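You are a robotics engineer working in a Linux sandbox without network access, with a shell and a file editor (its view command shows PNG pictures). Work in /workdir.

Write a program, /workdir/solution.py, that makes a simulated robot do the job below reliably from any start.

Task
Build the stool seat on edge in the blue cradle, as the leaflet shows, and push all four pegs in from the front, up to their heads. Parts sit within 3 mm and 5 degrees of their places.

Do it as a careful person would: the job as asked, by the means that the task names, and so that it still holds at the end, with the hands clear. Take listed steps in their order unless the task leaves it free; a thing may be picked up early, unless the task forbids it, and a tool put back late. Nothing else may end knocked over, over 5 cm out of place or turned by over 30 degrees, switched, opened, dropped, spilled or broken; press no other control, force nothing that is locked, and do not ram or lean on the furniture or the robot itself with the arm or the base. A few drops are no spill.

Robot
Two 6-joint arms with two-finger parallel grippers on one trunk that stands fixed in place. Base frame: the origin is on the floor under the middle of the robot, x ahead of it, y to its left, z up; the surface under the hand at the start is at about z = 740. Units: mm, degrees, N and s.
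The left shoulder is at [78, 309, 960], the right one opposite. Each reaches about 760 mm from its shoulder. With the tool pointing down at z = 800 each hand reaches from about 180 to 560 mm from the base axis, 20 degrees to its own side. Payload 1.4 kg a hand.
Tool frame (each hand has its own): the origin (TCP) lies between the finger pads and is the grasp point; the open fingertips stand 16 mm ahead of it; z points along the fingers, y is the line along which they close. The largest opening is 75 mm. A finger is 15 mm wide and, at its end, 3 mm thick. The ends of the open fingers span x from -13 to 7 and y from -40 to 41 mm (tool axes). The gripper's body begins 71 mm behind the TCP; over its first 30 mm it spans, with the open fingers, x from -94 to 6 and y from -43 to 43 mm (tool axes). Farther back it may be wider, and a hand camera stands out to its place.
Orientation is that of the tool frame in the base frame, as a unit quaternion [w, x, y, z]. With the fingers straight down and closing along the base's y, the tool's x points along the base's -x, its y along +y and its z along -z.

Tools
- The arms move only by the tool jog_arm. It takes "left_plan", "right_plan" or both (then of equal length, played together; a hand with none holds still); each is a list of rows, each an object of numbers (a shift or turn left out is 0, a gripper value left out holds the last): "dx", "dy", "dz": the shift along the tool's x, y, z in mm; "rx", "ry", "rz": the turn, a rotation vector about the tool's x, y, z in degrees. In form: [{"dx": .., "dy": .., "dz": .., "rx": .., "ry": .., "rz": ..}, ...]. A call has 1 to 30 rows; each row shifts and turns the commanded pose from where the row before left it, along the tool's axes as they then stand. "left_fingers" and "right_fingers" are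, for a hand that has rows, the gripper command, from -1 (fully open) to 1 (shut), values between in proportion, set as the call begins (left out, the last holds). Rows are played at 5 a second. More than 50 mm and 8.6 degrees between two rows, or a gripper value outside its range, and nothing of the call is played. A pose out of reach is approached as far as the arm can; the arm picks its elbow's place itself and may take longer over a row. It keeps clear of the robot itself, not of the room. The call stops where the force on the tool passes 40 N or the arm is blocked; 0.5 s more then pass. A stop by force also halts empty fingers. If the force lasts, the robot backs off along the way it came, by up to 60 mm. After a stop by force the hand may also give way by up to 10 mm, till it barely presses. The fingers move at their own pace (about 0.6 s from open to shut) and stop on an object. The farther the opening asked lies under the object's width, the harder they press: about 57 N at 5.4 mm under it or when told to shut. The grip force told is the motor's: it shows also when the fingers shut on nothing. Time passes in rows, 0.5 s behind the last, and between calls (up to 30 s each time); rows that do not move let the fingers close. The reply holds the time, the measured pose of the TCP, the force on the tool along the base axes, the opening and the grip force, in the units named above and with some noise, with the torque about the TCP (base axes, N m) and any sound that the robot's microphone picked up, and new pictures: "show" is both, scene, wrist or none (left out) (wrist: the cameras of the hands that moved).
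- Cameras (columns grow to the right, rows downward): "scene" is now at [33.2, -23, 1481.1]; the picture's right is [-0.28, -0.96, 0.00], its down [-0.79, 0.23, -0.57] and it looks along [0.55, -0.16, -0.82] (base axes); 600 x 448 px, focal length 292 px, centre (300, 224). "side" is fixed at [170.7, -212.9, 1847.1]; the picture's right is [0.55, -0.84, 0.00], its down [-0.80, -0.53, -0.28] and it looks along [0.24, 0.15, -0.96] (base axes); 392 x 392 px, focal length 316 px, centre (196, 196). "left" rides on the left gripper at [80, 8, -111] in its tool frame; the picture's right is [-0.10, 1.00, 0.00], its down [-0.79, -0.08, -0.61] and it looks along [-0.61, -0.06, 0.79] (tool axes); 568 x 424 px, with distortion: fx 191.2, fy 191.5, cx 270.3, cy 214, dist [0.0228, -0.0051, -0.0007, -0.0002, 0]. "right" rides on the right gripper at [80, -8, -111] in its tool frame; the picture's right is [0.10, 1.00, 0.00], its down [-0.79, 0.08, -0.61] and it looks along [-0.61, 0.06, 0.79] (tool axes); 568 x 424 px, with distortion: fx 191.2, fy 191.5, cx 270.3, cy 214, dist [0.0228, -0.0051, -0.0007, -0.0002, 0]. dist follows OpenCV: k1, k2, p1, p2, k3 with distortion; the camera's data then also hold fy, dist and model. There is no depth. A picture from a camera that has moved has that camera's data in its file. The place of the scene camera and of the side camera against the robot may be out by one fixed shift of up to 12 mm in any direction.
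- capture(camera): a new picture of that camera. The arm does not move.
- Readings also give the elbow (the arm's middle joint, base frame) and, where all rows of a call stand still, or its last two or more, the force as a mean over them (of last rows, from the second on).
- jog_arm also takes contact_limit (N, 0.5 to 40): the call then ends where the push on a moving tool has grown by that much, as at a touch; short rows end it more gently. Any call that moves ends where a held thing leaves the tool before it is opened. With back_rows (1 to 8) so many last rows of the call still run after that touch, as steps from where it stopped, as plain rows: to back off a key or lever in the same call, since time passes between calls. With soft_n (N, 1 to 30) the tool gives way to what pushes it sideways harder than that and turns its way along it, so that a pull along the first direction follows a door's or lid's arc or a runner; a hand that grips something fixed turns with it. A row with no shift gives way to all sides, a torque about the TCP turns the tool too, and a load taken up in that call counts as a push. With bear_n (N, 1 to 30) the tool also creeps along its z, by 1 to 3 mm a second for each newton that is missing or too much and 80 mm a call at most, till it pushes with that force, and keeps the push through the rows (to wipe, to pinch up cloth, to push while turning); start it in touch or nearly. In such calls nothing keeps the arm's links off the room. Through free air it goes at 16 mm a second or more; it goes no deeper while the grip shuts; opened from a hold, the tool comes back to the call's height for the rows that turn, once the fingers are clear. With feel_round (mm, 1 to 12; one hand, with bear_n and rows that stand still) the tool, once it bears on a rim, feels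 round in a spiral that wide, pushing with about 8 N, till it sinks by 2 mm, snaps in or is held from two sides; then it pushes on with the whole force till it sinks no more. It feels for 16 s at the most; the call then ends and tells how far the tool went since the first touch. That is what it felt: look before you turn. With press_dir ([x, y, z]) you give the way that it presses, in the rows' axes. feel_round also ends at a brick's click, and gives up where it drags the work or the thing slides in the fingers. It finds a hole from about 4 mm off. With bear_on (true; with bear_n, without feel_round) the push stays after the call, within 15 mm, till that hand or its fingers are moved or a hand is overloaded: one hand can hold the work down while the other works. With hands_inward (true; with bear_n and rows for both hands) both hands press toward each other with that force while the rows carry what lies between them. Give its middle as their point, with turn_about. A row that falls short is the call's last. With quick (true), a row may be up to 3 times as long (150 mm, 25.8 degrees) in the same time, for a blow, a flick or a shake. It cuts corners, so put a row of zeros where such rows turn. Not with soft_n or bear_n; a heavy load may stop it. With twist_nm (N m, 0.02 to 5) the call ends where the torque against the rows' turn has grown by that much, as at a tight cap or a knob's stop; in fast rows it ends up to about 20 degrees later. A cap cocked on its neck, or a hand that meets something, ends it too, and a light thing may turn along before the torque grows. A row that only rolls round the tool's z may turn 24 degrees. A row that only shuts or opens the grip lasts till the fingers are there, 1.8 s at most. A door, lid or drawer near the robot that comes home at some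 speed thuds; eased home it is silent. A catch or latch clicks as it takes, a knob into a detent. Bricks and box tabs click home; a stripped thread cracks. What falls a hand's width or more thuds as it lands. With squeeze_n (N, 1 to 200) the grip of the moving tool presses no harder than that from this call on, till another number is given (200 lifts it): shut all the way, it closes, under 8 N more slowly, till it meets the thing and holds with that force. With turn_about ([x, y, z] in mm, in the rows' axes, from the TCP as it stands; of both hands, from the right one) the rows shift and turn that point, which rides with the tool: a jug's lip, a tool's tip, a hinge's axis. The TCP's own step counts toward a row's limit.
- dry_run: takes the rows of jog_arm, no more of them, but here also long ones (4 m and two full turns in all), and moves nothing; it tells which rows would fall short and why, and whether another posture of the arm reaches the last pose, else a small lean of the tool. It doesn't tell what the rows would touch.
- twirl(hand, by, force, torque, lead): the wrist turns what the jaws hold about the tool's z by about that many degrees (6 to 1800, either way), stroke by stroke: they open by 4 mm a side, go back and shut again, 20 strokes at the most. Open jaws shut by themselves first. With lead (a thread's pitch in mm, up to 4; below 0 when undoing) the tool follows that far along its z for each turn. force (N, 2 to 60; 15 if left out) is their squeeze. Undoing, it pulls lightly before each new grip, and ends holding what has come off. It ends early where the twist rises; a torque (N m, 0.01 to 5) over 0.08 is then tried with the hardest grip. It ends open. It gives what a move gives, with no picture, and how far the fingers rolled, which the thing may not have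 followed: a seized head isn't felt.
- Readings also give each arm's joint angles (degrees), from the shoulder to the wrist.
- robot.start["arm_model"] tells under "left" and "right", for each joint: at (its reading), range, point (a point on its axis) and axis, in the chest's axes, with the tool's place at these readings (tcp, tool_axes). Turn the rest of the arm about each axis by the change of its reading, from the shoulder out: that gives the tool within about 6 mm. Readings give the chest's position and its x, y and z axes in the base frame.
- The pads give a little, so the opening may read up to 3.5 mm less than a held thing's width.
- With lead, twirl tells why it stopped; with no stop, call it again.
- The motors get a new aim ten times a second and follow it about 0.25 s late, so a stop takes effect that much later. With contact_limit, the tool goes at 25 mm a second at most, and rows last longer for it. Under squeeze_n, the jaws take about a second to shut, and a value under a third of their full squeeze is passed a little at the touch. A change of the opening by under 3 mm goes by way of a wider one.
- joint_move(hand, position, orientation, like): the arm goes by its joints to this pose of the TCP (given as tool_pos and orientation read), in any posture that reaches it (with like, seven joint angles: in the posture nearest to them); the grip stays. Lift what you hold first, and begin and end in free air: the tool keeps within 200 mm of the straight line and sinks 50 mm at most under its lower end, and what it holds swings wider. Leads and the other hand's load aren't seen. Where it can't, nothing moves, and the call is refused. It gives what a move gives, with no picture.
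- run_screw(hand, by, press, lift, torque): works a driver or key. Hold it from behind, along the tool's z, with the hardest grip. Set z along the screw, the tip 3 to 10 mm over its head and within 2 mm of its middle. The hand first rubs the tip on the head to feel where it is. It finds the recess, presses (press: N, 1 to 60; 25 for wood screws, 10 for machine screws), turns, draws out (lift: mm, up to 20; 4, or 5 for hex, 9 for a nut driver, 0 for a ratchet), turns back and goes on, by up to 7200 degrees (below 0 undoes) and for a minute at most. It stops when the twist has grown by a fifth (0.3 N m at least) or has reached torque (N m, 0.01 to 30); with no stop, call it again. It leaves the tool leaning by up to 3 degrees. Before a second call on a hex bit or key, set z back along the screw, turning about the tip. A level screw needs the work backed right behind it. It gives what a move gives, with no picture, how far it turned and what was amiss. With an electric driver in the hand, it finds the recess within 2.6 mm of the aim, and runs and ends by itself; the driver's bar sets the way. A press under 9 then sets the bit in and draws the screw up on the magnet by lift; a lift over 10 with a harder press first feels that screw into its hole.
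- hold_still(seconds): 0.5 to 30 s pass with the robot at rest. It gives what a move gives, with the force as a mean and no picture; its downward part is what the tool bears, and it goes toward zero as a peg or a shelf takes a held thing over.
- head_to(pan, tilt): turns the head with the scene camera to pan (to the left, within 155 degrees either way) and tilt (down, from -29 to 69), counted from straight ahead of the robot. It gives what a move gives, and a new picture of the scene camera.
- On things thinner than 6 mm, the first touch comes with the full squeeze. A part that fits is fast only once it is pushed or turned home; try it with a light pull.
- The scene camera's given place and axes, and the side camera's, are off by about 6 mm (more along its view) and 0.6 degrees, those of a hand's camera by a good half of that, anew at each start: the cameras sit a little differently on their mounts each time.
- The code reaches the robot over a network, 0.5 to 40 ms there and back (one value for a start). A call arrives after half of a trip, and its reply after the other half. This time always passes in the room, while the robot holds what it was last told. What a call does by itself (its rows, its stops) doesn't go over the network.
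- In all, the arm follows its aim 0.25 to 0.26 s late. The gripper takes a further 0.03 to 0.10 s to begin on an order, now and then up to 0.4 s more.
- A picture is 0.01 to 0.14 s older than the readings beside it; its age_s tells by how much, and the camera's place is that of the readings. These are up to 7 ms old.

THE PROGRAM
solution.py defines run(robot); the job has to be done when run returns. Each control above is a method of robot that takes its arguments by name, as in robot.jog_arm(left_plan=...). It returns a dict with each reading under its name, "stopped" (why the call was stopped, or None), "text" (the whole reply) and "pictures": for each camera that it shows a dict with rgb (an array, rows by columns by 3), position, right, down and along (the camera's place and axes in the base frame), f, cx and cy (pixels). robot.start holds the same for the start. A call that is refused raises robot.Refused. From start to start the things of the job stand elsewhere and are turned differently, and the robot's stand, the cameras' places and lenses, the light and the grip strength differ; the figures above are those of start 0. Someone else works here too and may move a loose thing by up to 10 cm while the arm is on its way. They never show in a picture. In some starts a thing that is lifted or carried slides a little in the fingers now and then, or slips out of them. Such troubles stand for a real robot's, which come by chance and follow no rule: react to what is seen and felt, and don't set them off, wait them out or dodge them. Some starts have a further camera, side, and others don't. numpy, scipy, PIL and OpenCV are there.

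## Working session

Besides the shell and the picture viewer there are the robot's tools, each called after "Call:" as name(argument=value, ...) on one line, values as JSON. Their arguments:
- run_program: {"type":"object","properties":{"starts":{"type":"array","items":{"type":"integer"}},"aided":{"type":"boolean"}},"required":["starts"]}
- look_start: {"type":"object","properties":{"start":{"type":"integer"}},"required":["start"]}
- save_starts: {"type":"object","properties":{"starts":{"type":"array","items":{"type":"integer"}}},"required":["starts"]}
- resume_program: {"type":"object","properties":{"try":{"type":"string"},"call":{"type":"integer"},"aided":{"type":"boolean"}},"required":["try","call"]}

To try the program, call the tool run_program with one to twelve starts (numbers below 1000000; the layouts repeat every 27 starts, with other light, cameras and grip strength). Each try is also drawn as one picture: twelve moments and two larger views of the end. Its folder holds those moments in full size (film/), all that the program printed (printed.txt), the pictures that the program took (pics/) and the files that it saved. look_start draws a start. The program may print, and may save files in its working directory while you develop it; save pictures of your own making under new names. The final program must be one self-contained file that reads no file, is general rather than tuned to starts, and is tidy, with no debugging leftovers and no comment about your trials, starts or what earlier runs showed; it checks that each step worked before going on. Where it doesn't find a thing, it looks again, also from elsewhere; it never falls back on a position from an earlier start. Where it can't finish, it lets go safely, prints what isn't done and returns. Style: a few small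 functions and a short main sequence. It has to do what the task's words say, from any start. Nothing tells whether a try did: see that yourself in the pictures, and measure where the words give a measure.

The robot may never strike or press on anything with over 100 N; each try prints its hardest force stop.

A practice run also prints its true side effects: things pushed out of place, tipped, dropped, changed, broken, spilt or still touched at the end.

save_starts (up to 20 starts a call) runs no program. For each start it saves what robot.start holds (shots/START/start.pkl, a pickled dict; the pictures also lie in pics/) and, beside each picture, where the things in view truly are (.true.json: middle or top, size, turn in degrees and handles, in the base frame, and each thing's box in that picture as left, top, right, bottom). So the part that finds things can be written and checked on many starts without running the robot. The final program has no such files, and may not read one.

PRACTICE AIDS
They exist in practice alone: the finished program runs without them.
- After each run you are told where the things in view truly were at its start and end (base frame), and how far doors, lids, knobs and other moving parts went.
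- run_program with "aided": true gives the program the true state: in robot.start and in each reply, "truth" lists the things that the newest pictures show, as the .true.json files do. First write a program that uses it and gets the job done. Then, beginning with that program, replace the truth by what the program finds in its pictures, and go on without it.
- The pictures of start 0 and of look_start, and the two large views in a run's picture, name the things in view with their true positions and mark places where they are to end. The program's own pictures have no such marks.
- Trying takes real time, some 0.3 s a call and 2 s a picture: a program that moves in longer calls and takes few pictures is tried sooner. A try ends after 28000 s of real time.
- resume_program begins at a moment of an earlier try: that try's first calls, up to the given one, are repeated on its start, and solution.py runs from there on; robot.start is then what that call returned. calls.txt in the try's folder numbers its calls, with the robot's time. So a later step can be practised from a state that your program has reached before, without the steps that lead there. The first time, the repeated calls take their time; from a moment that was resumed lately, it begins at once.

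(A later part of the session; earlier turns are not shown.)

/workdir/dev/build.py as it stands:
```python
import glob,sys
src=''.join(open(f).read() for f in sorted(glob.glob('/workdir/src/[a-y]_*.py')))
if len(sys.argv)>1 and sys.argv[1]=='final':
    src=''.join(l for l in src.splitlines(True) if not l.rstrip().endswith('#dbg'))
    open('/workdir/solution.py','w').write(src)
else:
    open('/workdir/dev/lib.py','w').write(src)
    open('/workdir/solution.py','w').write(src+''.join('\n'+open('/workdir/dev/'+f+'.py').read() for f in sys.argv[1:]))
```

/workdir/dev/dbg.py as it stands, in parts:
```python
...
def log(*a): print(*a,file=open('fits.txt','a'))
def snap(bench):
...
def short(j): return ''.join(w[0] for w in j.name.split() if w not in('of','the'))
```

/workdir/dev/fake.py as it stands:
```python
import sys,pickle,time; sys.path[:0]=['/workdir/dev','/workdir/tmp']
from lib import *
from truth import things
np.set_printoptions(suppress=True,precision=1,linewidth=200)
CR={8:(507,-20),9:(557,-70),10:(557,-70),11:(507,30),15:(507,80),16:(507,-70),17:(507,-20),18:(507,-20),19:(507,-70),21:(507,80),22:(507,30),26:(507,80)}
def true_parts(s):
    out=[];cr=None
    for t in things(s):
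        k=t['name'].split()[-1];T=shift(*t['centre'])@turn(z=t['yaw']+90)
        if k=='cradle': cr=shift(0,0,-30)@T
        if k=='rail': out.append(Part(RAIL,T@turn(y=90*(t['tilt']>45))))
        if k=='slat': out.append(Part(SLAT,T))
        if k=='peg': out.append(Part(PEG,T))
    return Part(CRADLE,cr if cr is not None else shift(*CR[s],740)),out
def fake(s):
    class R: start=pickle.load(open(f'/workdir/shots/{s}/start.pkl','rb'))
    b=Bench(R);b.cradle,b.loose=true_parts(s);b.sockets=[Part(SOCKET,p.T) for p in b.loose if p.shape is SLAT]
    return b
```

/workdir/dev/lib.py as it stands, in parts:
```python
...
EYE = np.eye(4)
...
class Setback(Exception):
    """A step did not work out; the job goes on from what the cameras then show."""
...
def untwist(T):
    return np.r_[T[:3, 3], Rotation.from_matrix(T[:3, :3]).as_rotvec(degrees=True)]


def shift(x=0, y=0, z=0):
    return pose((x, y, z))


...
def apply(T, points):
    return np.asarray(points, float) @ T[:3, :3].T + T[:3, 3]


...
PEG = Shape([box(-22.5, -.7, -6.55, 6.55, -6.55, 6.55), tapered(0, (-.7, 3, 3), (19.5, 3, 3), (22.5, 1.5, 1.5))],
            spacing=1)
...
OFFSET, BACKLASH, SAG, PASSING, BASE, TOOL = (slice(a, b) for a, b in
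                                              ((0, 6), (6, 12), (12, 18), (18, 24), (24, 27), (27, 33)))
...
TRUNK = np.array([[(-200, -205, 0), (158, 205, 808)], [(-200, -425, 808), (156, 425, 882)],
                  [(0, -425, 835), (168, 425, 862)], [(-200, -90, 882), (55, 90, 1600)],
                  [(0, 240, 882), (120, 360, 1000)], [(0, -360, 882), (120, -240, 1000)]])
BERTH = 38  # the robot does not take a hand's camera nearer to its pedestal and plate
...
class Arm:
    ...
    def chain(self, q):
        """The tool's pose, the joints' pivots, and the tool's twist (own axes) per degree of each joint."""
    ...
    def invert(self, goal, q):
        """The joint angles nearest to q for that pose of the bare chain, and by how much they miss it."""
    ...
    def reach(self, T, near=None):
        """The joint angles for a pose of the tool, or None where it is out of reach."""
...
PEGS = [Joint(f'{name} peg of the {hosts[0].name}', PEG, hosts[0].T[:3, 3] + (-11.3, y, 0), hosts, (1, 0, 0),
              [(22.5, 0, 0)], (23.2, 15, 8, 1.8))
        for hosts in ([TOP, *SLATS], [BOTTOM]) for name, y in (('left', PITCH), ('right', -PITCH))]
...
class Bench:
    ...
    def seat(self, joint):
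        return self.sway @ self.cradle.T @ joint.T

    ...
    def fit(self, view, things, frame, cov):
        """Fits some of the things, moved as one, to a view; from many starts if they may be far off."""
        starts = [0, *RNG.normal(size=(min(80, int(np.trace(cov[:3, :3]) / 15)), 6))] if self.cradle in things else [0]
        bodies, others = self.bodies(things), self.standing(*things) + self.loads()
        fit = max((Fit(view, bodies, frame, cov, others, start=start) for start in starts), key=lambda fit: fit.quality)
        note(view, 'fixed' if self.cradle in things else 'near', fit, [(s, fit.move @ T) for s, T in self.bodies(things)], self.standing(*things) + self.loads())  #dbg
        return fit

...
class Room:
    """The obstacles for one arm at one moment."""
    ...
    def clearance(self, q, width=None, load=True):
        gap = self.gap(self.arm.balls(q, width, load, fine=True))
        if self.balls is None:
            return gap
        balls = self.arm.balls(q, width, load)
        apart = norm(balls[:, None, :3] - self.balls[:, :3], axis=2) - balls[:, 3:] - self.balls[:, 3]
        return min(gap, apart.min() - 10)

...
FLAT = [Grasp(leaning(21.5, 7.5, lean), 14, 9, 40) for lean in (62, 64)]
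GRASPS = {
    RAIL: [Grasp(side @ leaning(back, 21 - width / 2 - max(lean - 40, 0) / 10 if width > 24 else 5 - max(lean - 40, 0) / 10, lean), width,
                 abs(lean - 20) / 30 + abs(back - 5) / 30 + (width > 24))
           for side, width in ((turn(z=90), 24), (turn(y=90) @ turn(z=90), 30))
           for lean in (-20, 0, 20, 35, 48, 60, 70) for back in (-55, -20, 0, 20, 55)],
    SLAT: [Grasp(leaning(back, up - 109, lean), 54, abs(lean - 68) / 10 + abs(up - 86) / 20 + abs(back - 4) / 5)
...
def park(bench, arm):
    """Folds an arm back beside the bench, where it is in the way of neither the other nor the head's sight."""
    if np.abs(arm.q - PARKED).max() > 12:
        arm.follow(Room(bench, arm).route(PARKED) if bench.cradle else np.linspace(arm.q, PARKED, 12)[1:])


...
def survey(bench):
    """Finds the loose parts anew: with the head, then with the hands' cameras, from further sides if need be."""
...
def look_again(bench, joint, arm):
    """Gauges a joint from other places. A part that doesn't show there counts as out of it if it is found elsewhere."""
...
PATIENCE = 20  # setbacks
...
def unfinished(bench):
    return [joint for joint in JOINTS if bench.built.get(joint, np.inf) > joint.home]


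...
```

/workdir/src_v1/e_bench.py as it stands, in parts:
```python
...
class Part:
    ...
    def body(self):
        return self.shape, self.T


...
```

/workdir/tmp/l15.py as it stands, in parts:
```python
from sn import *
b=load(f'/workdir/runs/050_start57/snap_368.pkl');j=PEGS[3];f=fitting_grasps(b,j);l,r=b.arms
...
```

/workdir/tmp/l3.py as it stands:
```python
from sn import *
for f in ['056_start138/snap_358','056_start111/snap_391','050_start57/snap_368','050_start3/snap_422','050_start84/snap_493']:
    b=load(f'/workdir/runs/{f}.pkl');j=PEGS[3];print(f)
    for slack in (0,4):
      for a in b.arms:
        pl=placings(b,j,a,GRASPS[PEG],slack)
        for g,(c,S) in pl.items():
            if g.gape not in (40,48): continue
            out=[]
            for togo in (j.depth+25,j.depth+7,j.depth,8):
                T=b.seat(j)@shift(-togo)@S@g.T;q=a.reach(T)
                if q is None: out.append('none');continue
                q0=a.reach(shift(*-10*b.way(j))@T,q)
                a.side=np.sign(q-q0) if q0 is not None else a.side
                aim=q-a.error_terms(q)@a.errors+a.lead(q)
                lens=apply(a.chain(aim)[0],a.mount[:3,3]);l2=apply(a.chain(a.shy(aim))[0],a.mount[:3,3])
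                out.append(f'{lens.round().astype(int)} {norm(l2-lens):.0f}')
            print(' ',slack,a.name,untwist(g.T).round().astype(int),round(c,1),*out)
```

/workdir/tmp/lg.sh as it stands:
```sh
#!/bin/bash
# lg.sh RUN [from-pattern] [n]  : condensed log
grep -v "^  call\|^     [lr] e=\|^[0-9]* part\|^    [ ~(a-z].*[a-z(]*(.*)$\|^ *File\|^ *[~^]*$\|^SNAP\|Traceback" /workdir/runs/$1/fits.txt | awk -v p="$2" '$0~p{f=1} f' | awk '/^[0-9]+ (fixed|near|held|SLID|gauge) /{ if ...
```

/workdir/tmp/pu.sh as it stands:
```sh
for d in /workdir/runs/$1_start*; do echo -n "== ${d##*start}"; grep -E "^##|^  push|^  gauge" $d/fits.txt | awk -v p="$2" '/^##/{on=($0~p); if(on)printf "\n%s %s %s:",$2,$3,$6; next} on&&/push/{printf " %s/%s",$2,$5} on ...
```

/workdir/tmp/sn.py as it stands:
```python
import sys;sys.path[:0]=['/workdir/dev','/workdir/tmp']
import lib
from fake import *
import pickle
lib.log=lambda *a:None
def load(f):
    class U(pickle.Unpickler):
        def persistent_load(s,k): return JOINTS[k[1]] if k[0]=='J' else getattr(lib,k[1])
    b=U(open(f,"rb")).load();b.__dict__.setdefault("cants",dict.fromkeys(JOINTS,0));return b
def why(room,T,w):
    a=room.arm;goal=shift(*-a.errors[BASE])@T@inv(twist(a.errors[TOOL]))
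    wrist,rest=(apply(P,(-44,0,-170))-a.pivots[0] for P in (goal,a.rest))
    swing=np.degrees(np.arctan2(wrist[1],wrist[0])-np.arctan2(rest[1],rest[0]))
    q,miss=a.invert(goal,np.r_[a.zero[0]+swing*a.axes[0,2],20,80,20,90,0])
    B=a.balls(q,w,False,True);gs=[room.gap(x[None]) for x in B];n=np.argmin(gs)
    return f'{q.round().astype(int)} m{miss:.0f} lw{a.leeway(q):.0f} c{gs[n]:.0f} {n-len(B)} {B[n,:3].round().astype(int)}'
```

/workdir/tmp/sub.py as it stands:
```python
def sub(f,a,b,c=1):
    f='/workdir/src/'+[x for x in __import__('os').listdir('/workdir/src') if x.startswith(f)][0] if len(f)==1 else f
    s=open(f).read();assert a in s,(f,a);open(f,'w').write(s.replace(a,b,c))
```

```bash
cd /workdir && sed -n 1205,1263p runs/056_start138/fits.txt | grep "r e=\|^     r \[" | cut -c1-200; diff <(cat src_v9/*.py) <(cat src_v9cant/*.py) | head -80
```

```text
     r e=[-0.03  1.24 -1.83  0.06 -0.04  0.04] side=[-1  1 -1 -1 -1 -1] run=[5.2 2.8 1.3 4.7 2.9 5.4] -> [9.9 1.1 2.3]
     r [-25.    8.8   1.    0.5  -0.3   0.1] [25.   8.8] sway [-0.  -0.5  0.5  0.5]
     r e=[ 0.31  1.63 -1.83  0.35  0.09  0.47] side=[-1  1 -1 -1 -1 -1] run=[5.1 2.9 1.4 4.6 2.8 5.3] -> [8.1 2.1 0.4]
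     r [-25.9   7.3  -0.3   0.1  -0.2  -0.3] [25.9  7.2] sway [-0.3 -0.5  0.6  0.6]
     r e=[ 0.07  1.31 -1.76  0.42 -0.06  0.14] side=[-1  1 -1 -1 -1 -1] run=[5.1 2.9 1.4 4.5 2.8 5.2] -> [8.  1.3 1.2]
     r [-25.5   6.9   0.6   0.1   0.1  -0.1] [25.5  6.9] sway [ 0.  -0.4  0.5  0.5]
     r e=[ 0.09  0.98 -1.2  -0.6   0.03 -0.2 ] side=[-1  1 -1 -1 -1 -1] run=[5.1 2.9 1.4 4.5 2.8 5.2] -> [8.2 1.  2.1]
     r [-25.1   6.8   1.5   0.5  -0.6   0.2] [25.1  6.8] sway [ 0.1 -0.2  0.5  0.5]
     r e=[ 0.05  1.22 -1.78  0.52 -0.08 -0.07] side=[-1  1 -1 -1 -1 -1] run=[5.1 2.9 1.4 4.5 2.8 5.2] -> [7.9 1.1 1.3]
     r [-25.7   6.5   0.5   0.1  -0.    0.1] [25.7  6.5] sway [ 0.2 -0.2  0.5  0.5]
372,376d371
< # The robot's own body as boxes: pedestal, plate, a margin before it, the head's pole and the arms' feet.
< TRUNK = np.array([[(-200, -205, 0), (158, 205, 808)], [(-200, -425, 808), (156, 425, 882)],
<                   [(0, -425, 835), (168, 425, 862)], [(-200, -90, 882), (55, 90, 1600)],
<                   [(0, 240, 882), (120, 360, 1000)], [(0, -360, 882), (120, -240, 1000)]])
< BERTH = 38  # the robot does not take a hand's camera nearer to its pedestal and plate
532,539d526
<     def shy(self, aim):
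<         """The aim, shifted ahead where its lead would take the camera too near the robot's body."""
<         T = self.chain(aim)[0]
<         lens = apply(T, self.mount[:3, 3])
<         aside = norm((lens - lens.clip(TRUNK[:2, 0], TRUNK[:2, 1]))[:, 1:], axis=1)
<         lack = max(TRUNK[:2, 1, 0][aside < BERTH] + np.sqrt(BERTH ** 2 - aside[aside < BERTH] ** 2) - lens[0], default=0)
<         return self.invert(shift(x=lack) @ T, aim)[0] if 0 < lack < BERTH else aim
< 
570c557
<             aims.append(self.shy(q - self.error_terms(q) @ self.errors + self.lead(q)))
---
>             aims.append(q - self.error_terms(q) @ self.errors + self.lead(q))
673a661,663
> # The robot's own body as boxes: pedestal, plate, a margin before it, the head's pole and the shoulders.
> TRUNK = [[(-200, -205, 0), (158, 205, 808)], [(-200, -425, 808), (156, 425, 882)], [(0, -425, 835), (163, 425, 862)],
>          [(-200, -90, 882), (55, 90, 1600)], [(0, 240, 882), (135, 360, 1000)], [(0, -360, 882), (135, -240, 1000)]]
692a683
>         self.cants = dict.fromkeys(JOINTS, 0)  # how far each part is to be rolled within the play of its joint
698c689
<         return self.sway @ self.cradle.T @ joint.T
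---
>         return self.sway @ self.cradle.T @ joint.T @ turn(x=self.cants[joint])
1009c1000
< FLAT = [Grasp(leaning(21.5, 7.5, lean), 14, 9, 40) for lean in (62, 64)]
---
> FLAT = [Grasp(leaning(21.5, 7.5, lean), 14, 9, 40) for lean in (61, 62, 63, 64)]
1096,1099c1087,1093
<     """For each arm the costs of the grasps that fit the joint; with less to spare where none does."""
<     for slack in (0, 4):
<         fitting = {arm: costs(placings(bench, joint, arm, GRASPS[joint.shape], slack)) for arm in bench.arms}
<         if any(fitting.values()):
---
>     """For each arm the costs of the grasps that fit the joint. A peg that is hard to get at is canted a little."""
>     options = []
>     for cant in (0, 4, -4) if joint in PEGS else (0,):
>         bench.cants[joint] = cant
>         fitting = {arm: costs(placings(bench, joint, arm, GRASPS[joint.shape])) for arm in bench.arms}
>         options.append((min([99, *(cost for some in fitting.values() for cost in some.values())]), cant, fitting))
>         if options[0][0] < FLAT[0].cost:
1100a1095
>     _, bench.cants[joint], fitting = least(options)
1110,1115c1105,1111
<     for cost, give, take, S in itertools.islice(itertools.cycle(sorted(pairs, key=lambda pair: pair[0])[:12]), 480):
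<         pointing = turn(z=RNG.uniform(10, 70) * np.sign(-giver.pivots[0, 1])) @ turn(y=RNG.uniform(100, 170))
<         T = shift(*RNG.uniform((330, -90, 960), (430, 90, 1100))) @ pointing @ turn(z=RNG.uniform(-120, 120)) @ inv(give.T)
<         cost += strain(rooms[1], T @ S @ take.T, [-60 * (T @ S @ take.T)[:3, 2]], take.gape)
<         if cost < np.inf:
<             options.append((cost + strain(rooms[0], T @ give.T, [-50 * (T @ give.T)[:3, 2]], give.gape), give, take, T, S))
---
>     for cost, give, take, S in sorted(pairs, key=lambda pair: pair[0])[:12]:
>         for _ in range(40):
>             pointing = turn(z=RNG.uniform(10, 70) * np.sign(-giver.pivots[0, 1])) @ turn(y=RNG.uniform(100, 170))
>             T = shift(*RNG.uniform((330, -90, 960), (430, 90, 1100))) @ pointing @ turn(z=RNG.uniform(-120, 120)) @ inv(give.T)
>             total = cost + strain(rooms[1], T @ S @ take.T, [-60 * (T @ S @ take.T)[:3, 2]], take.gape)
>             if total < np.inf:
>                 options.append((total + strain(rooms[0], T @ give.T, [-50 * (T @ give.T)[:3, 2]], give.gape), give, take, T, S))
```

```bash
cd /workdir && bash tmp/pu.sh 056 "peg" | cut -c1-220 | tail -32; grep "^  push\|^##" runs/056_start111/fits.txt | sed -n '1,200p' | grep -A14 "## left peg of the bottom rail None" | cut -c1-140
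```

```text
right peg top: 21.9/1.1 20.7/0.8 12.2/0.2 6.2/0.6
right peg top: g5.9 g3.4 g0.1 g-0.4
left peg bottom: 16.6/1.2 8.5/1.0 4.9/0.2
left peg bottom: g2.7 g3.8 g-1.3 g-1.6
== 97
left peg top: 22.2/1.1 8.7/0.6 3.3/0.7
left peg top: g3.1 g-0.0 g-0.3
right peg top: 21.0/0.3 8.0/0.5 5.7/1.4
right peg top: g6.8 g0.0 g0.3
left peg bottom: 15.7/1.0 7.0/1.1
left peg bottom: g6.9 g0.5 g0.5
right peg bottom: 16.3/0.7 10.1/0.7 5.9/0.9
right peg bottom: g6.2 g3.6 g0.2 g0.1
== 98
left peg top: 21.8/0.9 7.0/0.3
left peg top: g7.5 g0.1 g0.2
right peg top: 21.5/1.1 8.9/1.1 7.0/1.1
right peg top: g6.8 g1.0 g0.6
left peg bottom: 15.5/0.8 6.8/0.3
left peg bottom: g7.3 g1.3 g1.3
right peg bottom: 16.0/0.8 9.1/0.2 6.4/0.2
right peg bottom: g2.9 g1.4 g1.5
== 99
left peg top: 22.5/0.8 22.0/1.3 22.1/1.5 22.6/1.7 22.2/3.3 22.3/2.0 22.7/1.9 22.7/2.6
left peg top: 14.8/1.4 7.9/1.2
left peg top: g1.7 g-0.5 g-0.5 g-0.7
right peg top: 20.7/0.8 19.9/0.4 15.8/0.7 8.4/0.4 4.3/0.3
right peg top: g4.4 g1.0 g-0.0
left peg bottom: 22.6/2.1 23.3/2.8 23.2/4.0 20.6/1.5 13.1/1.9 5.0/1.3
left peg bottom: g5.7 g1.2 g1.2
right peg bottom: 21.6/0.9 20.2/0.2 17.5/0.2 12.2/1.2 5.7/1.0
right peg bottom: g5.3 g0.4 g0.3
## left peg of the bottom rail None
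  push 22.2 1 aside 1.0 [0. 0. 0.] rail[ 1 -9 49]0 peg[-32  61  48]90
  push 12.7 0 aside 0.5 [0. 0. 0.] rail[ 1 -9 49]0 peg[-22  64  49]90
  push 6.5 0 aside 1.4 [0. 0. 0.] rail[ 1 -9 49]0 peg[-14  64  49]90
## left peg of the bottom rail 6.517145872825651
## left peg of the bottom rail 4.2402728518134225
## right peg of the bottom rail None
## right peg of the bottom rail None
  push 24.4 1 aside 4.4 [0. 0. 0.] rail[  3 -11  49]0 peg[-32 -84  43]89
  push 24.5 1 aside 5.8 [0. 0. 0.] rail[  3 -11  49]0 peg[-32 -85  43]88
## right peg of the bottom rail None
  push 21.8 1 aside 1.8 [0. 0. 0.] rail[  3 -15  49]0 peg[-30 -87  48]90
  push 15.8 0 aside 2.2 [0. 0. 0.] rail[  3 -15  49]0 peg[-25 -88  48]91
  push 9.8 0 aside 2.2 [0. 0. 0.] rail[  3 -15  49]0 peg[-18 -87  49]90
  push 7.3 0 aside 1.6 [0. 0. 0.] rail[  3 -15  49]0 peg[-15 -87  49]90
```

```bash
cd /workdir && cat > tmp/tc.py <<'E'
import pickle,sys,numpy as np
f=open(f'runs/{sys.argv[1]}/views.pkl','rb');last=None
while True:
    try:r=pickle.load(f)
    except EOFError:break
    for n,c,y,ti in r['truth'] or []:
        if sys.argv[2] in n and (last is None or np.abs(np.array(c)-last).max()>=1): print(r['n'],r.get('arm','-')[0],n,c,y);last=np.array(c)
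E
python3 tmp/tc.py 056_start111 cradle; bash tmp/lg.sh 056_start111 "## left peg of the bottom rail None" 14 250
```

```text
1 l seat cradle [380.0, -337.0, 770.0] -135.0
163 l seat cradle [384.0, -340.0, 770.0] -137.0
236 l seat cradle [384.0, -341.0, 770.0] -137.0
237 l seat cradle [386.0, -344.0, 770.0] -136.0
 |## left peg of the bottom rail None |pick 4.2 right [ 277.33 -510.17 754.18] [-11.5 0. 12. 0. 180. 0. ]139 f0.65/747 |sight True 0.78 [ 277.64 -511.76 754.24] [1.24 1.03 3.61 1.02 1.02 0.8 ]
140 f0.55/647 |sight True 0.77 [ 277.3 -512.24 754.76] [1.21 1.01 2.96 0.93 0.92 0.48]
141 f0.53/613 |sight True 0.6 [ 277.78 -511.9 754.32] [1.22 1.02 2.23 0.83 0.83 0.38] |miss [-0. 1.2 -0.7 -0.4 0.7 -0.2]
142 f0.57/668 h0.76/46 |picked [ 0.1 -0.1 0.5 0.4 -1.3 -0.3] |effort inf None |lay 3.684213587600735 [-142.2 69.11 8. 0. 0. 104.75]
143 f0.76/530 h0.86/48 |pick 3.7 right [ 334.65 -180.01 748. ] [-20.5 0. 12. 0. 135. 0. ]
144 f0.66/617 |sight True 0.64 [ 335.06 -181.55 747.16] [1.27 2.33 3.3 0.73 0.78 0.58]
145 f0.64/410 |sight True 0.21 [ 334.13 -182.24 748.56] [0.86 1.57 0.85 0.57 0.71 0.5 ]
146 f0.67/339 |sight True 0.09 [ 333.57 -182.74 748.65] [0.94 1.63 0.49 0.59 0.71 0.59] |miss [ 0.9 -0.4 1.4 0.1 -0.3 -0. ]
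147 f0.69/449 h0.83/27 |picked [-1.3 -0.2 -1.5 0. 0.2 0.1] |effort 0 False
148 f0.68/867 n0.78/114
149 f0.71/510 n0.79/34
148 h0.81/28 | r [-47.6 4.6 2.5 0.4 -0.2 1.2] [47.6 5.1] sway [-0.2 -0. 0.2 0.2]
149 h0.88/18 | l [-47.7 4.6 2.3 0.4 -0.2 1.1] [47.7 5. ] sway [-0.3 -0.1 0. -0. ]
150 f0.66/894 n0.78/128
```

```bash
cd /workdir && cat > tmp/gs.py <<'E'
import glob,re,sys,collections,numpy as np
D=collections.defaultdict(list)
for f in sorted(sum((glob.glob(f'runs/{b}_start*/fits.txt') for b in sys.argv[1:]),[])):
    for l in open(f):
        if l.startswith('##'): name=l.split();k=' '.join(name[1:-1]);k=k.replace('left ','').replace('right ','').replace('middle ','')
        m=re.match(r'  gauge (\w+) (\S+) sd (\S+)',l)
        if m:
            t=re.findall(r'(rail|peg|slat)\[\s*(-?\d+)\s+(-?\d+)\s+(-?\d+)\]',l);d={a:np.array(b,float) for a,*b in t}
            tr=d['rail'][0]-d['peg'][0]-12 if 'peg' in d and 'rail' in d else np.nan
            D[k].append((float(m[2]),float(m[3]),tr))
for k,v in D.items():
    v=np.array(v);print(k,len(v),'sd pct',np.percentile(v[:,1],[10,50,90,97,100]),'n>1.58',(v[:,1]>1.58).sum())
    if 'peg' in k:
        for lo,hi in((-9,.5),(.5,1.5),(1.5,2.5),(2.5,3.5),(3.5,20)):
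            s=v[(v[:,2]>lo)&(v[:,2]<hi)]
            if len(s):print('   truth',lo,hi,len(s),'err mean sd',(s[:,0]-s[:,2]).mean().round(2),(s[:,0]-s[:,2]).std().round(2),'range',s[:,0].min(),s[:,0].max())
E
python3 tmp/gs.py 042 043 044 046 056
```

```text
bottom rail 46 sd pct [0.18   0.275  0.405  0.4365 0.48  ] n>1.58 0
slat 132 sd pct [0.161  0.305  0.68   0.7407 0.85  ] n>1.58 0
top rail 41 sd pct [0.08 0.12 0.15 0.16 0.16] n>1.58 0
peg of the top rail 278 sd pct [0.43 0.71 0.99 1.05 1.26] n>1.58 0
   truth -9 0.5 132 err mean sd 0.72 1.0 range -0.8 4.2
   truth 0.5 1.5 39 err mean sd -0.54 0.88 range -0.9 3.1
   truth 1.5 2.5 16 err mean sd 1.05 1.12 range 1.0 4.6
   truth 2.5 3.5 20 err mean sd 0.36 1.12 range 1.0 5.7
   truth 3.5 20 71 err mean sd 0.61 1.05 range 1.7 10.1
peg of the bottom rail 304 sd pct [0.543  0.79   1.261  1.8764 5.01  ] n>1.58 14
   truth -9 0.5 164 err mean sd 1.39 1.22 range -1.6 6.1
   truth 0.5 1.5 41 err mean sd 0.02 0.81 range -0.4 3.7
   truth 1.5 2.5 10 err mean sd 1.73 1.09 range 1.8 5.7
   truth 2.5 3.5 17 err mean sd 1.65 3.32 range 1.7 17.5
   truth 3.5 20 72 err mean sd 0.3 2.25 range 0.0 11.3
```

```bash
cd /workdir && cat >> tmp/gs.py <<'E'
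for k,v in D.items():
    if 'peg' in k:
        v=np.array(v);print(k);print(' false home',v[(v[:,2]>=3)&(v[:,0]<=2.2)].tolist());print(' false proud',v[(v[:,2]<=0.5)&(v[:,0]>1.8)].tolist());print(' imprecise',v[v[:,1]>1.58].tolist())
E
python3 tmp/gs.py 042 043 044 046 056 | tail -8
```

```text
peg of the top rail
 false home [[1.0, 0.74, 3.0], [1.7, 0.67, 3.0], [1.7, 0.73, 6.0]]
 false proud [[2.5, 0.68, 0.0], [4.2, 0.71, 0.0], [4.0, 0.7, 0.0], [3.9, 0.7, 0.0], [3.8, 0.69, 0.0], [3.7, 0.69, 0.0]]
 imprecise []
peg of the bottom rail
 false home [[0.1, 4.95, 14.0], [2.1, 0.87, 4.0], [0.0, 5.01, 6.0], [1.7, 0.71, 3.0]]
 false proud [[1.9, 0.73, 0.0], [3.5, 0.65, 0.0], [3.2, 0.66, 0.0], [3.4, 0.6, -1.0], [2.2, 0.97, 0.0], [6.1, 0.92, -1.0], [5.9, 0.97, -1.0], [2.9, 0.64, -2.0], [4.4, 0.67, 0.0], [6.1, 3.46, 0.0]]
 imprecise [[0.1, 4.95, 14.0], [0.0, 5.01, 6.0], [-0.1, 1.7, 0.0], [-0.1, 1.7, 0.0], [-0.2, 1.71, 0.0], [1.5, 1.84, 0.0], [0.9, 1.88, 0.0], [1.7, 3.14, 0.0], [1.0, 4.5, 0.0], [-0.0, 5.01, 0.0], [0.0, 5.01, 0.0], [1.6, 3.54, 0.0], [0.3, 3.54, 0.0], [6.1, 3.46, 0.0]]
```

```bash
cd /workdir && cp -r src src_v10pre && cat tmp/sub.py && PYTHONPATH=tmp python3 - <<'E'
from sub import sub
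sub('d','''    def shy(self, aim):
        """The aim, shifted ahead where its lead would take the camera too near the robot's body."""
        T = self.chain(aim)[0]
        lens = apply(T, self.mount[:3, 3])
        aside = norm((lens - lens.clip(TRUNK[:2, 0], TRUNK[:2, 1]))[:, 1:], axis=1)
        lack = max(TRUNK[:2, 1, 0][aside < BERTH] + np.sqrt(BERTH ** 2 - aside[aside < BERTH] ** 2) - lens[0], default=0)
        return self.invert(shift(x=lack) @ T, aim)[0] if 0 < lack < BERTH else aim
''','''    def intrusion(self, reading):
        """How much further ahead the camera would have to be to keep its berth from the robot's body."""
        lens = apply(self.chain(reading)[0], self.mount[:3, 3])
        aside = norm((lens - lens.clip(TRUNK[:2, 0], TRUNK[:2, 1]))[:, 1:], axis=1)
        near = aside < BERTH
        return max([0, *TRUNK[:2, 1, 0][near] + np.sqrt(BERTH ** 2 - aside[near] ** 2) - lens[0]])

    def shy(self, aim):
        """The aim, shifted ahead where its lead would take the camera too near the robot's body."""
        ahead = self.intrusion(aim)
        return self.invert(shift(x=ahead) @ self.chain(aim)[0], aim)[0] if 0 < ahead < BERTH else aim
''')
sub('g','''        gap = -1 if q is None else room.clearance(q, width, load=False)
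''','''        gap = -1 if q is None or room.arm.intrusion(q - room.arm.errors[OFFSET]) else room.clearance(q, width, load=False)
''')
sub('i','''    """Measures how far the part in a joint has yet to go. Tells whether it shows there."""''','''    """Measures how far the part in a joint has yet to go. Tells whether it shows well enough for that."""''')
sub('i','''    if fit.found and along @ fit.cov @ along < 2.5:
        bench.built''','''    sure = fit.found and along @ fit.cov @ along < 2.5
    if sure:
        bench.built''')
sub('i','''    bench.sway = EYE
    return fit.found
''','''    bench.sway = EYE
    return sure
''')
sub('i','''def build(bench):
    """Works through the joints in their order, and goes on after setbacks."""
    while unfinished(bench) and bench.setbacks < PATIENCE:
        joint = unfinished(bench)[0]
        try:
            if not bench.cradle:
                survey(bench)
            log('##', joint.name, bench.built.get(joint))  #dbg
            snap(bench)  #dbg
            (press_home if joint in bench.built else insert)(bench, joint)
            print(short(joint), f'{bench.built[joint]:.1f}', end='; ')  #dbg
        except (Setback, bench.robot.Refused) as why:
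            print(f'{joint.name}: {why}')
''','''def review(bench):
    """Gauges all pegs once more, for the work on one may have shaken another loose."""
    log('## review')  #dbg
    snap(bench)  #dbg
    for joint in sorted(PEGS, key=lambda joint: joint.T[1, 3]):
        idle = bench.arms[int(joint.T[1, 3] > 0)]
        park(bench, idle)
        look_again(bench, joint, idle)
    print('review', *(f'{bench.built.get(joint, 99):.1f}' for joint in PEGS), end='; ')  #dbg
    if unfinished(bench):
        raise Setback('a peg has come loose')


def build(bench):
    """Works through the joints in their order, and goes on after setbacks."""
    while bench.setbacks < PATIENCE:
        joint = next(iter(unfinished(bench)), None)
        try:
            if not bench.cradle:
                survey(bench)
            if not joint:
                return review(bench)
            log('##', joint.name, bench.built.get(joint))  #dbg
            snap(bench)  #dbg
            (press_home if joint in bench.built else insert)(bench, joint)
            print(short(joint), f'{bench.built[joint]:.1f}', end='; ')  #dbg
        except (Setback, bench.robot.Refused) as why:
            print(f"{joint.name if joint else 'last check'}: {why}")
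''')
E
export OMP_NUM_THREADS=1 OPENBLAS_NUM_THREADS=1; python3 dev/build.py dbg && (cd tmp && python3 l3.py && python3 plan.py 3 3 3 3)
```

```text
def sub(f,a,b,c=1):
    f='/workdir/src/'+[x for x in __import__('os').listdir('/workdir/src') if x.startswith(f)][0] if len(f)==1 else f
    s=open(f).read();assert a in s,(f,a);open(f,'w').write(s.replace(a,b,c))
056_start138/snap_358
  4 left [-22   0   8   0 116   0] 3.2 [ 199 -230  763] 0 [ 212 -242  763] 0 [ 217 -247  763] 0 [ 228 -258  763] 0
056_start111/snap_391
  0 left [-22   0   8   0 116   0] 6.5 [ 208 -227  769] 0 [ 220 -239  770] 0 [ 225 -244  770] 0 [ 235 -255  770] 0
  4 left [-22   0   8   0 116   0] 3.0 [ 208 -227  769] 0 [ 220 -239  770] 0 [ 225 -244  770] 0 [ 235 -255  770] 0
050_start57/snap_368
050_start3/snap_422
  4 left [-22   0   8   0 116   0] 3.5 [ 197 -235  764] 0 [ 210 -248  764] 0 [ 215 -252  764] 0 [ 226 -263  764] 0
050_start84/snap_493
  4 left [-22   0   8   0 116   0] 3.0 [ 200 -235  764] 0 [ 213 -247  764] 0 [ 218 -252  764] 0 [ 229 -262  764] 0
3 23s R:r0+0 LR:l0+0 LR:l0+0 L:l0+2 R:r1+1 LR:r0+0 R:r0+2 LR:r0LAY L:r1>12LAY rrrrrrrrr
3 24s R:r0+0 LR:l0+0 LR:l0+0 L:l0+2 R:r1+1 LR:r0+0 R:r0+2 LR:r0LAY L:r1>12LAY rrrrrrrrr
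3 24s R:r0+0 LR:l0+0 LR:l0+0 L:l0+2 R:r1+1 LR:r0+0 R:r0LAY LR:r0LAY L:r1>12LAY rrrrrrrrr
3 23s R:r0+0 LR:l0+0 LR:l0+0 L:l0+2 R:r1+1 LR:r0+0 R:r0LAY LR:r0LAY L:r1>12LAY rrrrrrrrr
```

```bash
cd /workdir && python3 tmp/tc.py 056_start99 cradle; bash tmp/lg.sh 056_start99 "## middle slat None" 22 250; bash tmp/lg.sh 056_start100 "## top rail None" 40 220
```

```text
1 l seat cradle [507.0, -20.0, 770.0] -90.0
 |## middle slat None |pick 1.7 left [526.23 307.68 859.61] [ -4. 0. -23. 0. 112. 0.]36 f0.63/559 |sight True 0.72 [529.29 305.34 860.7 ] [1.39 0.36 0.39 0.12 0.35 0.83]
37 f0.64/456 |sight True 0.69 [529.15 307.06 861.18] [0.97 0.24 0.22 0.1 0.3 0.57]
38 f0.63/317 |sight True 0.55 [529.05 305.96 860.98] [0.77 0.19 0.3 0.1 0.31 0.58] |miss [-3.3 0.7 2.6 0.1 0.2 0. ]
39 f0.65/317 |sight True 0.51 [529.06 305.67 860.47] [0.76 0.18 0.3 0.09 0.29 0.58] |miss [-3.9 0.4 0.7 -0.3 -0.4 -0.1]
40 f0.66/328 |sight True 0.49 [529.4 306.1 860.88] [0.77 0.19 0.31 0.1 0.31 0.62] |miss [ 0.3 0.1 0.2 0.1 -0. 0.3]
41 f0.66/382 h0.72/203 |picked [-1. 0.1 -0.5 -1.5 0.7 -0.6] |effort 0 False
42 f0.61/631 n0.74/331
43 f0.65/659 n0.85/236
42 h0.76/186 | l [-1.7 3.6 41.2 0.9 0.6 0.1] [41.4 5.3] sway [-0.4 0.1 0.3 0.1]
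43 h0.69/202 | r [-2.6 4.7 40.6 0.4 -0.6 -1.9] [40.7 5.5] sway [ 0.3 0.1 -0.2 0.1]
44 f0.63/606 n0.70/357
45 f0.63/635 n0.83/232
44 h0.80/202 | l [ 0.3 -0.5 36.4 0.9 1.4 1. ] [36.6 2.7] sway [-0.7 0.2 0.3 -0.1]
45 h0.69/199 | r [-0.9 0.2 36.3 0.5 0.5 -0.1] [36.5 1.8] sway [ 0.2 -0.1 -0.2 0.1]
46 f0.64/625 n0.68/387
47 f0.52/597 n0.82/225
46 h0.78/184 | l [ 0.5 0.2 23.2 0.2 0.6 0.9] [23.3 0.8] sway [-0.6 -0.1 0.2 -0. ]
47 h0.68/186 | r [ 0.4 1.2 22.3 -0.3 0.1 0.4] [22.4 0.7] sway [ 0.9 0.1 -0.1 0.2] | push 22.4 0 aside 0.7 [0. 0. 0.] slat[-18 2 167]1 rail[-17 2 49]0
48 f0.61/679 n0.68/417
49 f0.48/587 f0.61/590 n0.80/224
48 h0.79/168 | l [-0.3 -0.2 16.8 0.4 0.1 0.9] [16.9 0.7] sway [-0.2 -0.1 0.2 0.1]
49 h0.67/180 | r [ 0.1 0.8 16.2 -0.2 0.1 0.3] [16.2 0.5] sway [ 1.1 0.5 -0.1 0.2] | push 16.2 0 aside 0.5 [0. 0. 0.] slat[-18 2 160]1 rail[-16 2 49]0

 |## top rail None |pick 3.7 right [ 379.81 -206.69 765.39] [ 0. 0. 3. -90.73 90.73 52.38]70 f0.65/605 |sight True 0.54 [ 379.6 -208.12 763.41] [0.22 0.98 0.63 0.14 0.29 0.07]
71 f0.64/393 |sight True 0.53 [ 378.84 -208.57 763.55] [0.17 0.78 0.24 0.06 0.08 0.05]
72 f0.52/202 |sight True 0.48 [ 376.76 -208.7 764.25] [0.21 0.75 0.23 0.13 0.08 0.06] |miss [ 2.8 -1.4 -1.1 0.2 0.2 -0.2]
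73 f0.51/229 |sight True 0.33 [ 376.44 -209.03 763.77] [0.19 0.74 0.21 0.12 0.07 0.05] |miss [-1.2 -1.7 -0.3 0.2 -0.3 -0.1]
74 f0.67/508 h0.85/70 |picked [ 1.9 -0. 0.3 -0.3 0.6 0.6] |effort 1.5 False
75 f0.70/375 n0.70/374 h0.76/175 | l [-14.2 -3.2 46.4 -0.9 0.7 -0. ] [47.7 14.4] sway [0.2 0.1 0. 0.1]
76 f0.69/377 n0.73/377 h0.75/162 | l [-0.7 0.7 42.7 -0.1 -0.8 0.1] [42.9 0.7] sway [0.4 0.2 0. 0.2]
77 f0.50/379 n0.71/381 h0.76/155 | l [ 0.7 -0.4 30. 0.5 -2.8 -0.6] [30.8 2.2] sway [2.7 0.7 0.2 0.8] | push 30.8 1 aside 2.2 [0. 0. 0.] slat[ -6 71 144]0 rail[ -5 -1 269]1
78 f0.72/379 n0.73/381 h0.76/165 | l [-0.2 0.1 39.5 -0. 0.5 0.4] [39.6 0.9] sway [0.4 0.1 0.1 0.2]
79 f0.57/384 n0.71/382 h0.75/156 | l [ 0.8 1.1 30.2 0.7 -2.1 -0.4] [31.2 2. ] sway [2.2 0.4 0.2 0.6] | push 31.2 1 aside 2.0 [0. 0. 0.] slat[ -6 71 144]0 rail[ -5 0 269]1
80 f0.64/384 n0.71/382 h0.76/159 | l [ 0.3 1.1 30.2 -0.2 0.1 1. ] [30.5 1.8] sway [ 1.8 -0. 0. 0.6]
81 f0.64/386 n0.71/381 h0.76/153 | l [ 2.9 0.4 28.8 0.4 -1.7 -0. ] [29.4 3.4] sway [ 2.6 -0.2 0.3 0.7] | push 29.4 1 aside 3.4 [1.6 0. 0. ] slat[ -4 71 144]1 rail[ -3 -1 268]1
82 f0.60/385 n0.70/382 h0.77/155 | l [ 3.1 0.2 28.9 0.4 -1.6 0.1] [29.5 3.8] sway [ 2.7 -0.1 0.3 0.8] | push 29.5 2 aside 3.8 [1.6 0. 0. ] slat[ -4 71 144]1 rail[ -3 -1 268]1
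83 f0.69/385 n0.70/385 h0.76/164 | l [ 1.4 -0.8 35.5 -0.2 1. -0.5] [35.8 1.9] sway [0.3 0.1 0.2 0.1]
84 f0.65/386 n0.72/386 h0.77/156 | l [-0.4 -0. 30.1 0.6 -2.1 -0.6] [31.1 1. ] sway [1.1 0.2 0.1 0.4] | push 31.1 1 aside 1.0 [-1.6 0. 0. ] slat[ -6 71 144]0 rail[ -7 -1 269]0
85 f0.69/386 n0.74/386 h0.77/162 | l [-0.7 -0.5 30.8 -0.4 1.2 0.5] [31.4 1.8] sway [0.2 0.3 0.1 0.1]
86 f0.56/387 n0.71/386 h0.77/155 | l [-0.3 1.7 30.2 0.5 -2.1 -0.5] [30.9 1.8] sway [2.3 0.4 0.1 0.7] | push 30.9 1 aside 1.8 [0. 1.6 0. ] slat[ -6 71 144]0 rail[ -6 1 269]0
87 f0.71/388 n0.71/388 h0.76/165 | l [ 0.5 -0.5 38.3 -0.1 0.4 0.4] [38.4 1.1] sway [0.1 0.1 0.1 0.1]
88 f0.55/388 n0.70/387 h0.77/154 | l [-0.5 -0. 30.4 0.8 -2.5 -0.7] [31.6 1.3] sway [2.6 0.4 0.2 0.7] | push 31.6 1 aside 1.3 [ 0. -1.6 0. ] slat[ -6 71 144]0 rail[ -5 -1 269]1 |<run_path>.Setback: the part did not go in 
89 f0.72/361 n0.73/361 h0.85/365 | l [-17.1 2.2 38.1 -0.9 2.6 1.1] [39.5 19.5] sway [ 0.3 0.1 -0. 0.3]
90 f0.70/359 n0.73/359 h0.76/326 | l [-1.4 -0.2 39.3 0.1 -0.3 0.2] [39.5 1.6] sway [0.1 0.1 0. 0.3]
91 f0.59/356 n0.72/370 h0.80/259 | l [ 1.4 -0.1 24.4 -0. -0.3 0.3] [24.4 2. ] sway [-0.1 0.6 -0.2 0.2] | push 24.4 0 aside 2.0 [0. 0. 0.] slat[ -6 71 144]0 rail[ -5 -1 264]1
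92 f0.44/349 n0.63/363 h0.80/248 | l [ 1.6 -0.3 13.9 -0.3 -0.2 0.7] [14.4 2.7] sway [ 0.3 0.8 -0.2 0.4] | push 14.4 0 aside 2.7 [0. 0. 0.] slat[ -5 71 144]1 rail[ -4 -1 253]1
93 f0.35/348 n0.53/358 h0.79/246 | l [ 1.3 -0.1 10.2 -0.3 -0.5 -0. ] [10.6 1.4] sway [ 1.7 1. -0.2 0.6] | push 10.6 0 aside 1.4 [0. 0. 0.] slat[ -4 71 144]1 rail[ -3 0 250]1
94 f0.56/202 n0.77/215 g0.81/251 | gauge left -0.9 sd 0.08 [-0.1 -0.4 -1. -0. -0.9 1.2] slat[ -6 71 144]0 rail[ -5 -1 239]0 |## left peg of the top rail None |cradle [np.float64(0.78), np.float64(0.28), np.float64(0.28),
95 f0.66/483
96 f0.80/566 |pick 1.0 right [431.59 147.08 756.53] [-20.5 0. 12. 0. 135. 0. ]
97 f0.68/973 |sight True 0.59 [431.72 148.23 756.18] [2.56 0.49 2.06 0.94 0.73 0.63]
98 f0.71/875 |sight True 0.47 [432.41 148.26 755.58] [2.27 0.42 1.11 0.88 0.54 0.54]
99 f0.74/686 |sight True 0.41 [432.9 148.25 755.55] [2.13 0.44 0.55 0.87 0.58 0.64] |miss [-3.1 1.2 -0.7 -0.2 -0.1 -0. ]
100 f0.72/684 |sight True 0.45 [432.11 147.69 756.33] [2.17 0.41 0.5 0.83 0.55 0.64] |miss [-1.8 1.2 1.2 -0.1 -0.5 0. ]
101 f0.71/907 h0.86/24 |picked [ 2. -0.2 -2. -0.8 1. -0.1] |effort 0 False
102 f0.79/215 n0.68/470
103 f0.75/201 n0.73/316
102 h0.85/24 | r [-51.1 -2.8 -1.2 -0.1 0.5 0.6] [51.1 2.5] sway [1. 0.7 0.9 0.4]
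103 h0.68/21 | l [-51. -2.3 -1.9 -0.1 0.4 0.7] [51. 2.1] sway [ 4.1 0.6 -0.5 0.9]
104 f0.73/92 n0.69/545
105 f0.71/195 n0.74/283
104 h0.85/24 | r [-32.7 -1.7 1.1 0.4 0.3 0.2] [32.7 1.6] sway [ 1.3 1.3 -0.5 0. ]
105 h0.70/27 | l [-31.5 -0.7 -0.9 0.3 0. 0. ] [31.5 0.9] sway [ 4.1 0.9 -0.8 0.9]
```

```bash
cd /workdir && export OMP_NUM_THREADS=1 OPENBLAS_NUM_THREADS=1 && cat > tmp/l3.py <<'E'
from sn import *
for f in ['056_start138/snap_358','056_start111/snap_391','050_start57/snap_368','050_start3/snap_422','050_start84/snap_493']:
    b=load(f'/workdir/runs/{f}.pkl');print(f)
    for j,a,gs in [(PEGS[3],b.arms[0],FLAT),(PEGS[3],b.arms[1],GRASPS[PEG][:3]),(PEGS[1],b.arms[1],GRASPS[PEG][:4])]:
        for g in gs:
            out=[]
            for togo in (j.depth+25,j.depth+17,j.depth+7):
                T=b.seat(j)@shift(-togo)@g.T;q=a.reach(T)
                if q is None: out.append('none');continue
                r=q-a.errors[OFFSET];lens=apply(a.chain(r)[0],a.mount[:3,3])
                d=norm(lens-lens.clip(TRUNK[:2,0],TRUNK[:2,1]),axis=1).min()
                out.append(f'{lens.round().astype(int)} d{d:.0f} i{a.intrusion(r):.0f} c{Room(b,a,floor=0,alone=True,slack=4).clearance(q,20,False):.0f}')
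            print(' ',short(j),a.name[0],untwist(g.T).round().astype(int)[4],*out)
E
sed -i 's/^from sn import \*/from sn import *\nshort=lambda j:"".join(w[0] for w in j.name.split() if w not in("of","the"))/' tmp/l3.py; cd tmp && python3 l3.py
```

```text
056_start138/snap_358
  rpbr l 118 [ 192 -235  773] d46 i0 c7 [ 198 -241  773] d54 i0 c12 [ 205 -248  774] d60 i0 c18
  rpbr l 116 [ 193 -236  769] d47 i0 c3 [ 199 -242  769] d55 i0 c8 [ 206 -249  769] d63 i0 c12
  rpbr r 135 [ 175 -241  822] d19 i19 c-0 [ 180 -247  822] d24 i14 c3 [ 187 -254  822] d31 i7 c8
  rpbr r 142 [ 178 -244  839] d22 i16 c-8 [ 183 -249  840] d27 i11 c-2 [ 190 -256  840] d34 i4 c5
  rpbr r 128 [ 174 -240  804] d18 i20 c2 [ 179 -245  804] d24 i15 c7 [ 186 -252  804] d31 i8 c11
  rptr r 135 none none none
  rptr r 142 none none none
  rptr r 128 none none none
  rptr r 155 [ 183 -252 1060] d180 i0 c33 [ 189 -258 1060] d181 i0 c25 [ 196 -265 1060] d182 i0 c16
056_start111/snap_391
  rpbr l 118 [ 203 -234  779] d53 i0 c13 [ 208 -239  779] d60 i0 c15 [ 215 -246  779] d66 i0 c18
  rpbr l 116 [ 203 -234  774] d54 i0 c6 [ 209 -240  774] d62 i0 c8 [ 216 -247  775] d68 i0 c11
  rpbr r 135 [ 184 -238  823] d28 i10 c6 [ 189 -244  823] d33 i5 c10 [ 196 -251  823] d40 i0 c15
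  rpbr r 142 [ 187 -241  840] d31 i7 c0 [ 192 -247  840] d36 i2 c6 [ 199 -254  840] d43 i0 c13
  rpbr r 128 [ 183 -236  804] d27 i11 c10 [ 188 -242  804] d32 i6 c14 [ 195 -250  804] d39 i0 c16
  rptr r 135 none none none
  rptr r 142 none none none
  rptr r 128 none none none
  rptr r 155 [ 190 -250 1062] d183 i0 c33 [ 195 -256 1062] d184 i0 c25 [ 202 -263 1062] d185 i0 c16
050_start57/snap_368
  rpbr l 118 [ 182 -227  769] d33 i7 c14 [ 188 -233  769] d41 i0 c19 [ 195 -241  769] d52 i0 c20
  rpbr l 116 [ 183 -228  764] d34 i6 c10 [ 189 -234  764] d42 i0 c14 [ 196 -241  764] d52 i0 c15
  rpbr r 135 [ 171 -246  820] d15 i23 c-2 [ 177 -251  820] d21 i17 c2 [ 184 -258  821] d28 i10 c7
  rpbr r 142 [ 173 -248  837] d17 i21 c-11 [ 179 -254  837] d23 i15 c-5 [ 186 -260  838] d30 i8 c2
  rpbr r 128 [ 170 -245  803] d15 i24 c-1 [ 175 -250  803] d20 i18 c4 [ 182 -257  803] d27 i11 c11
  rptr r 135 none none none
  rptr r 142 none none none
  rptr r 128 none none none
  rptr r 155 [ 180 -256 1056] d176 i0 c33 [ 186 -262 1056] d177 i0 c25 [ 193 -269 1056] d178 i0 c16
050_start3/snap_422
  rpbr l 118 [ 190 -241  774] d48 i0 c9 [ 196 -246  774] d53 i0 c14 [ 203 -254  774] d58 i0 c18
  rpbr l 116 [ 191 -241  769] d49 i0 c5 [ 196 -247  769] d56 i0 c8 [ 204 -254  770] d61 i0 c10
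  rpbr r 135 [ 174 -236  817] d18 i20 c-6 [ 180 -242  817] d24 i14 c-0 [ 187 -250  817] d31 i7 c7
  rpbr r 142 [ 176 -239  835] d20 i18 c-12 [ 182 -245  835] d26 i12 c-8 [ 189 -252  835] d33 i5 c-2
  rpbr r 128 [ 174 -235  797] d21 i19 c1 [ 179 -241  797] d26 i13 c5 [ 187 -248  797] d33 i6 c9
  rptr r 135 none none none
  rptr r 142 none none none
  rptr r 128 none none none
  rptr r 155 [ 176 -247 1060] d179 i0 c33 [ 182 -253 1060] d180 i0 c25 [ 189 -260 1060] d181 i0 c16
050_start84/snap_493
  rpbr l 118 [ 192 -237  767] d46 i0 c4 [ 197 -242  768] d54 i0 c9 [ 205 -249  768] d63 i0 c16
  rpbr l 116 [ 192 -237  763] d47 i0 c0 [ 198 -243  763] d55 i0 c5 [ 205 -250  763] d65 i0 c11
  rpbr r 135 [ 179 -239  819] d23 i15 c-3 [ 185 -245  819] d29 i9 c3 [ 192 -252  819] d36 i2 c9
  rpbr r 142 [ 181 -242  837] d25 i13 c-11 [ 187 -248  837] d31 i7 c-6 [ 194 -255  837] d38 i0 c1
  rpbr r 128 [ 179 -238  801] d24 i15 c1 [ 184 -243  801] d29 i9 c6 [ 191 -251  801] d36 i2 c11
  rptr r 135 none none none
  rptr r 142 none none none
  rptr r 128 none none none
  rptr r 155 [ 183 -251 1059] d179 i0 c33 [ 189 -256 1059] d180 i0 c25 [ 196 -263 1059] d181 i0 c16
```

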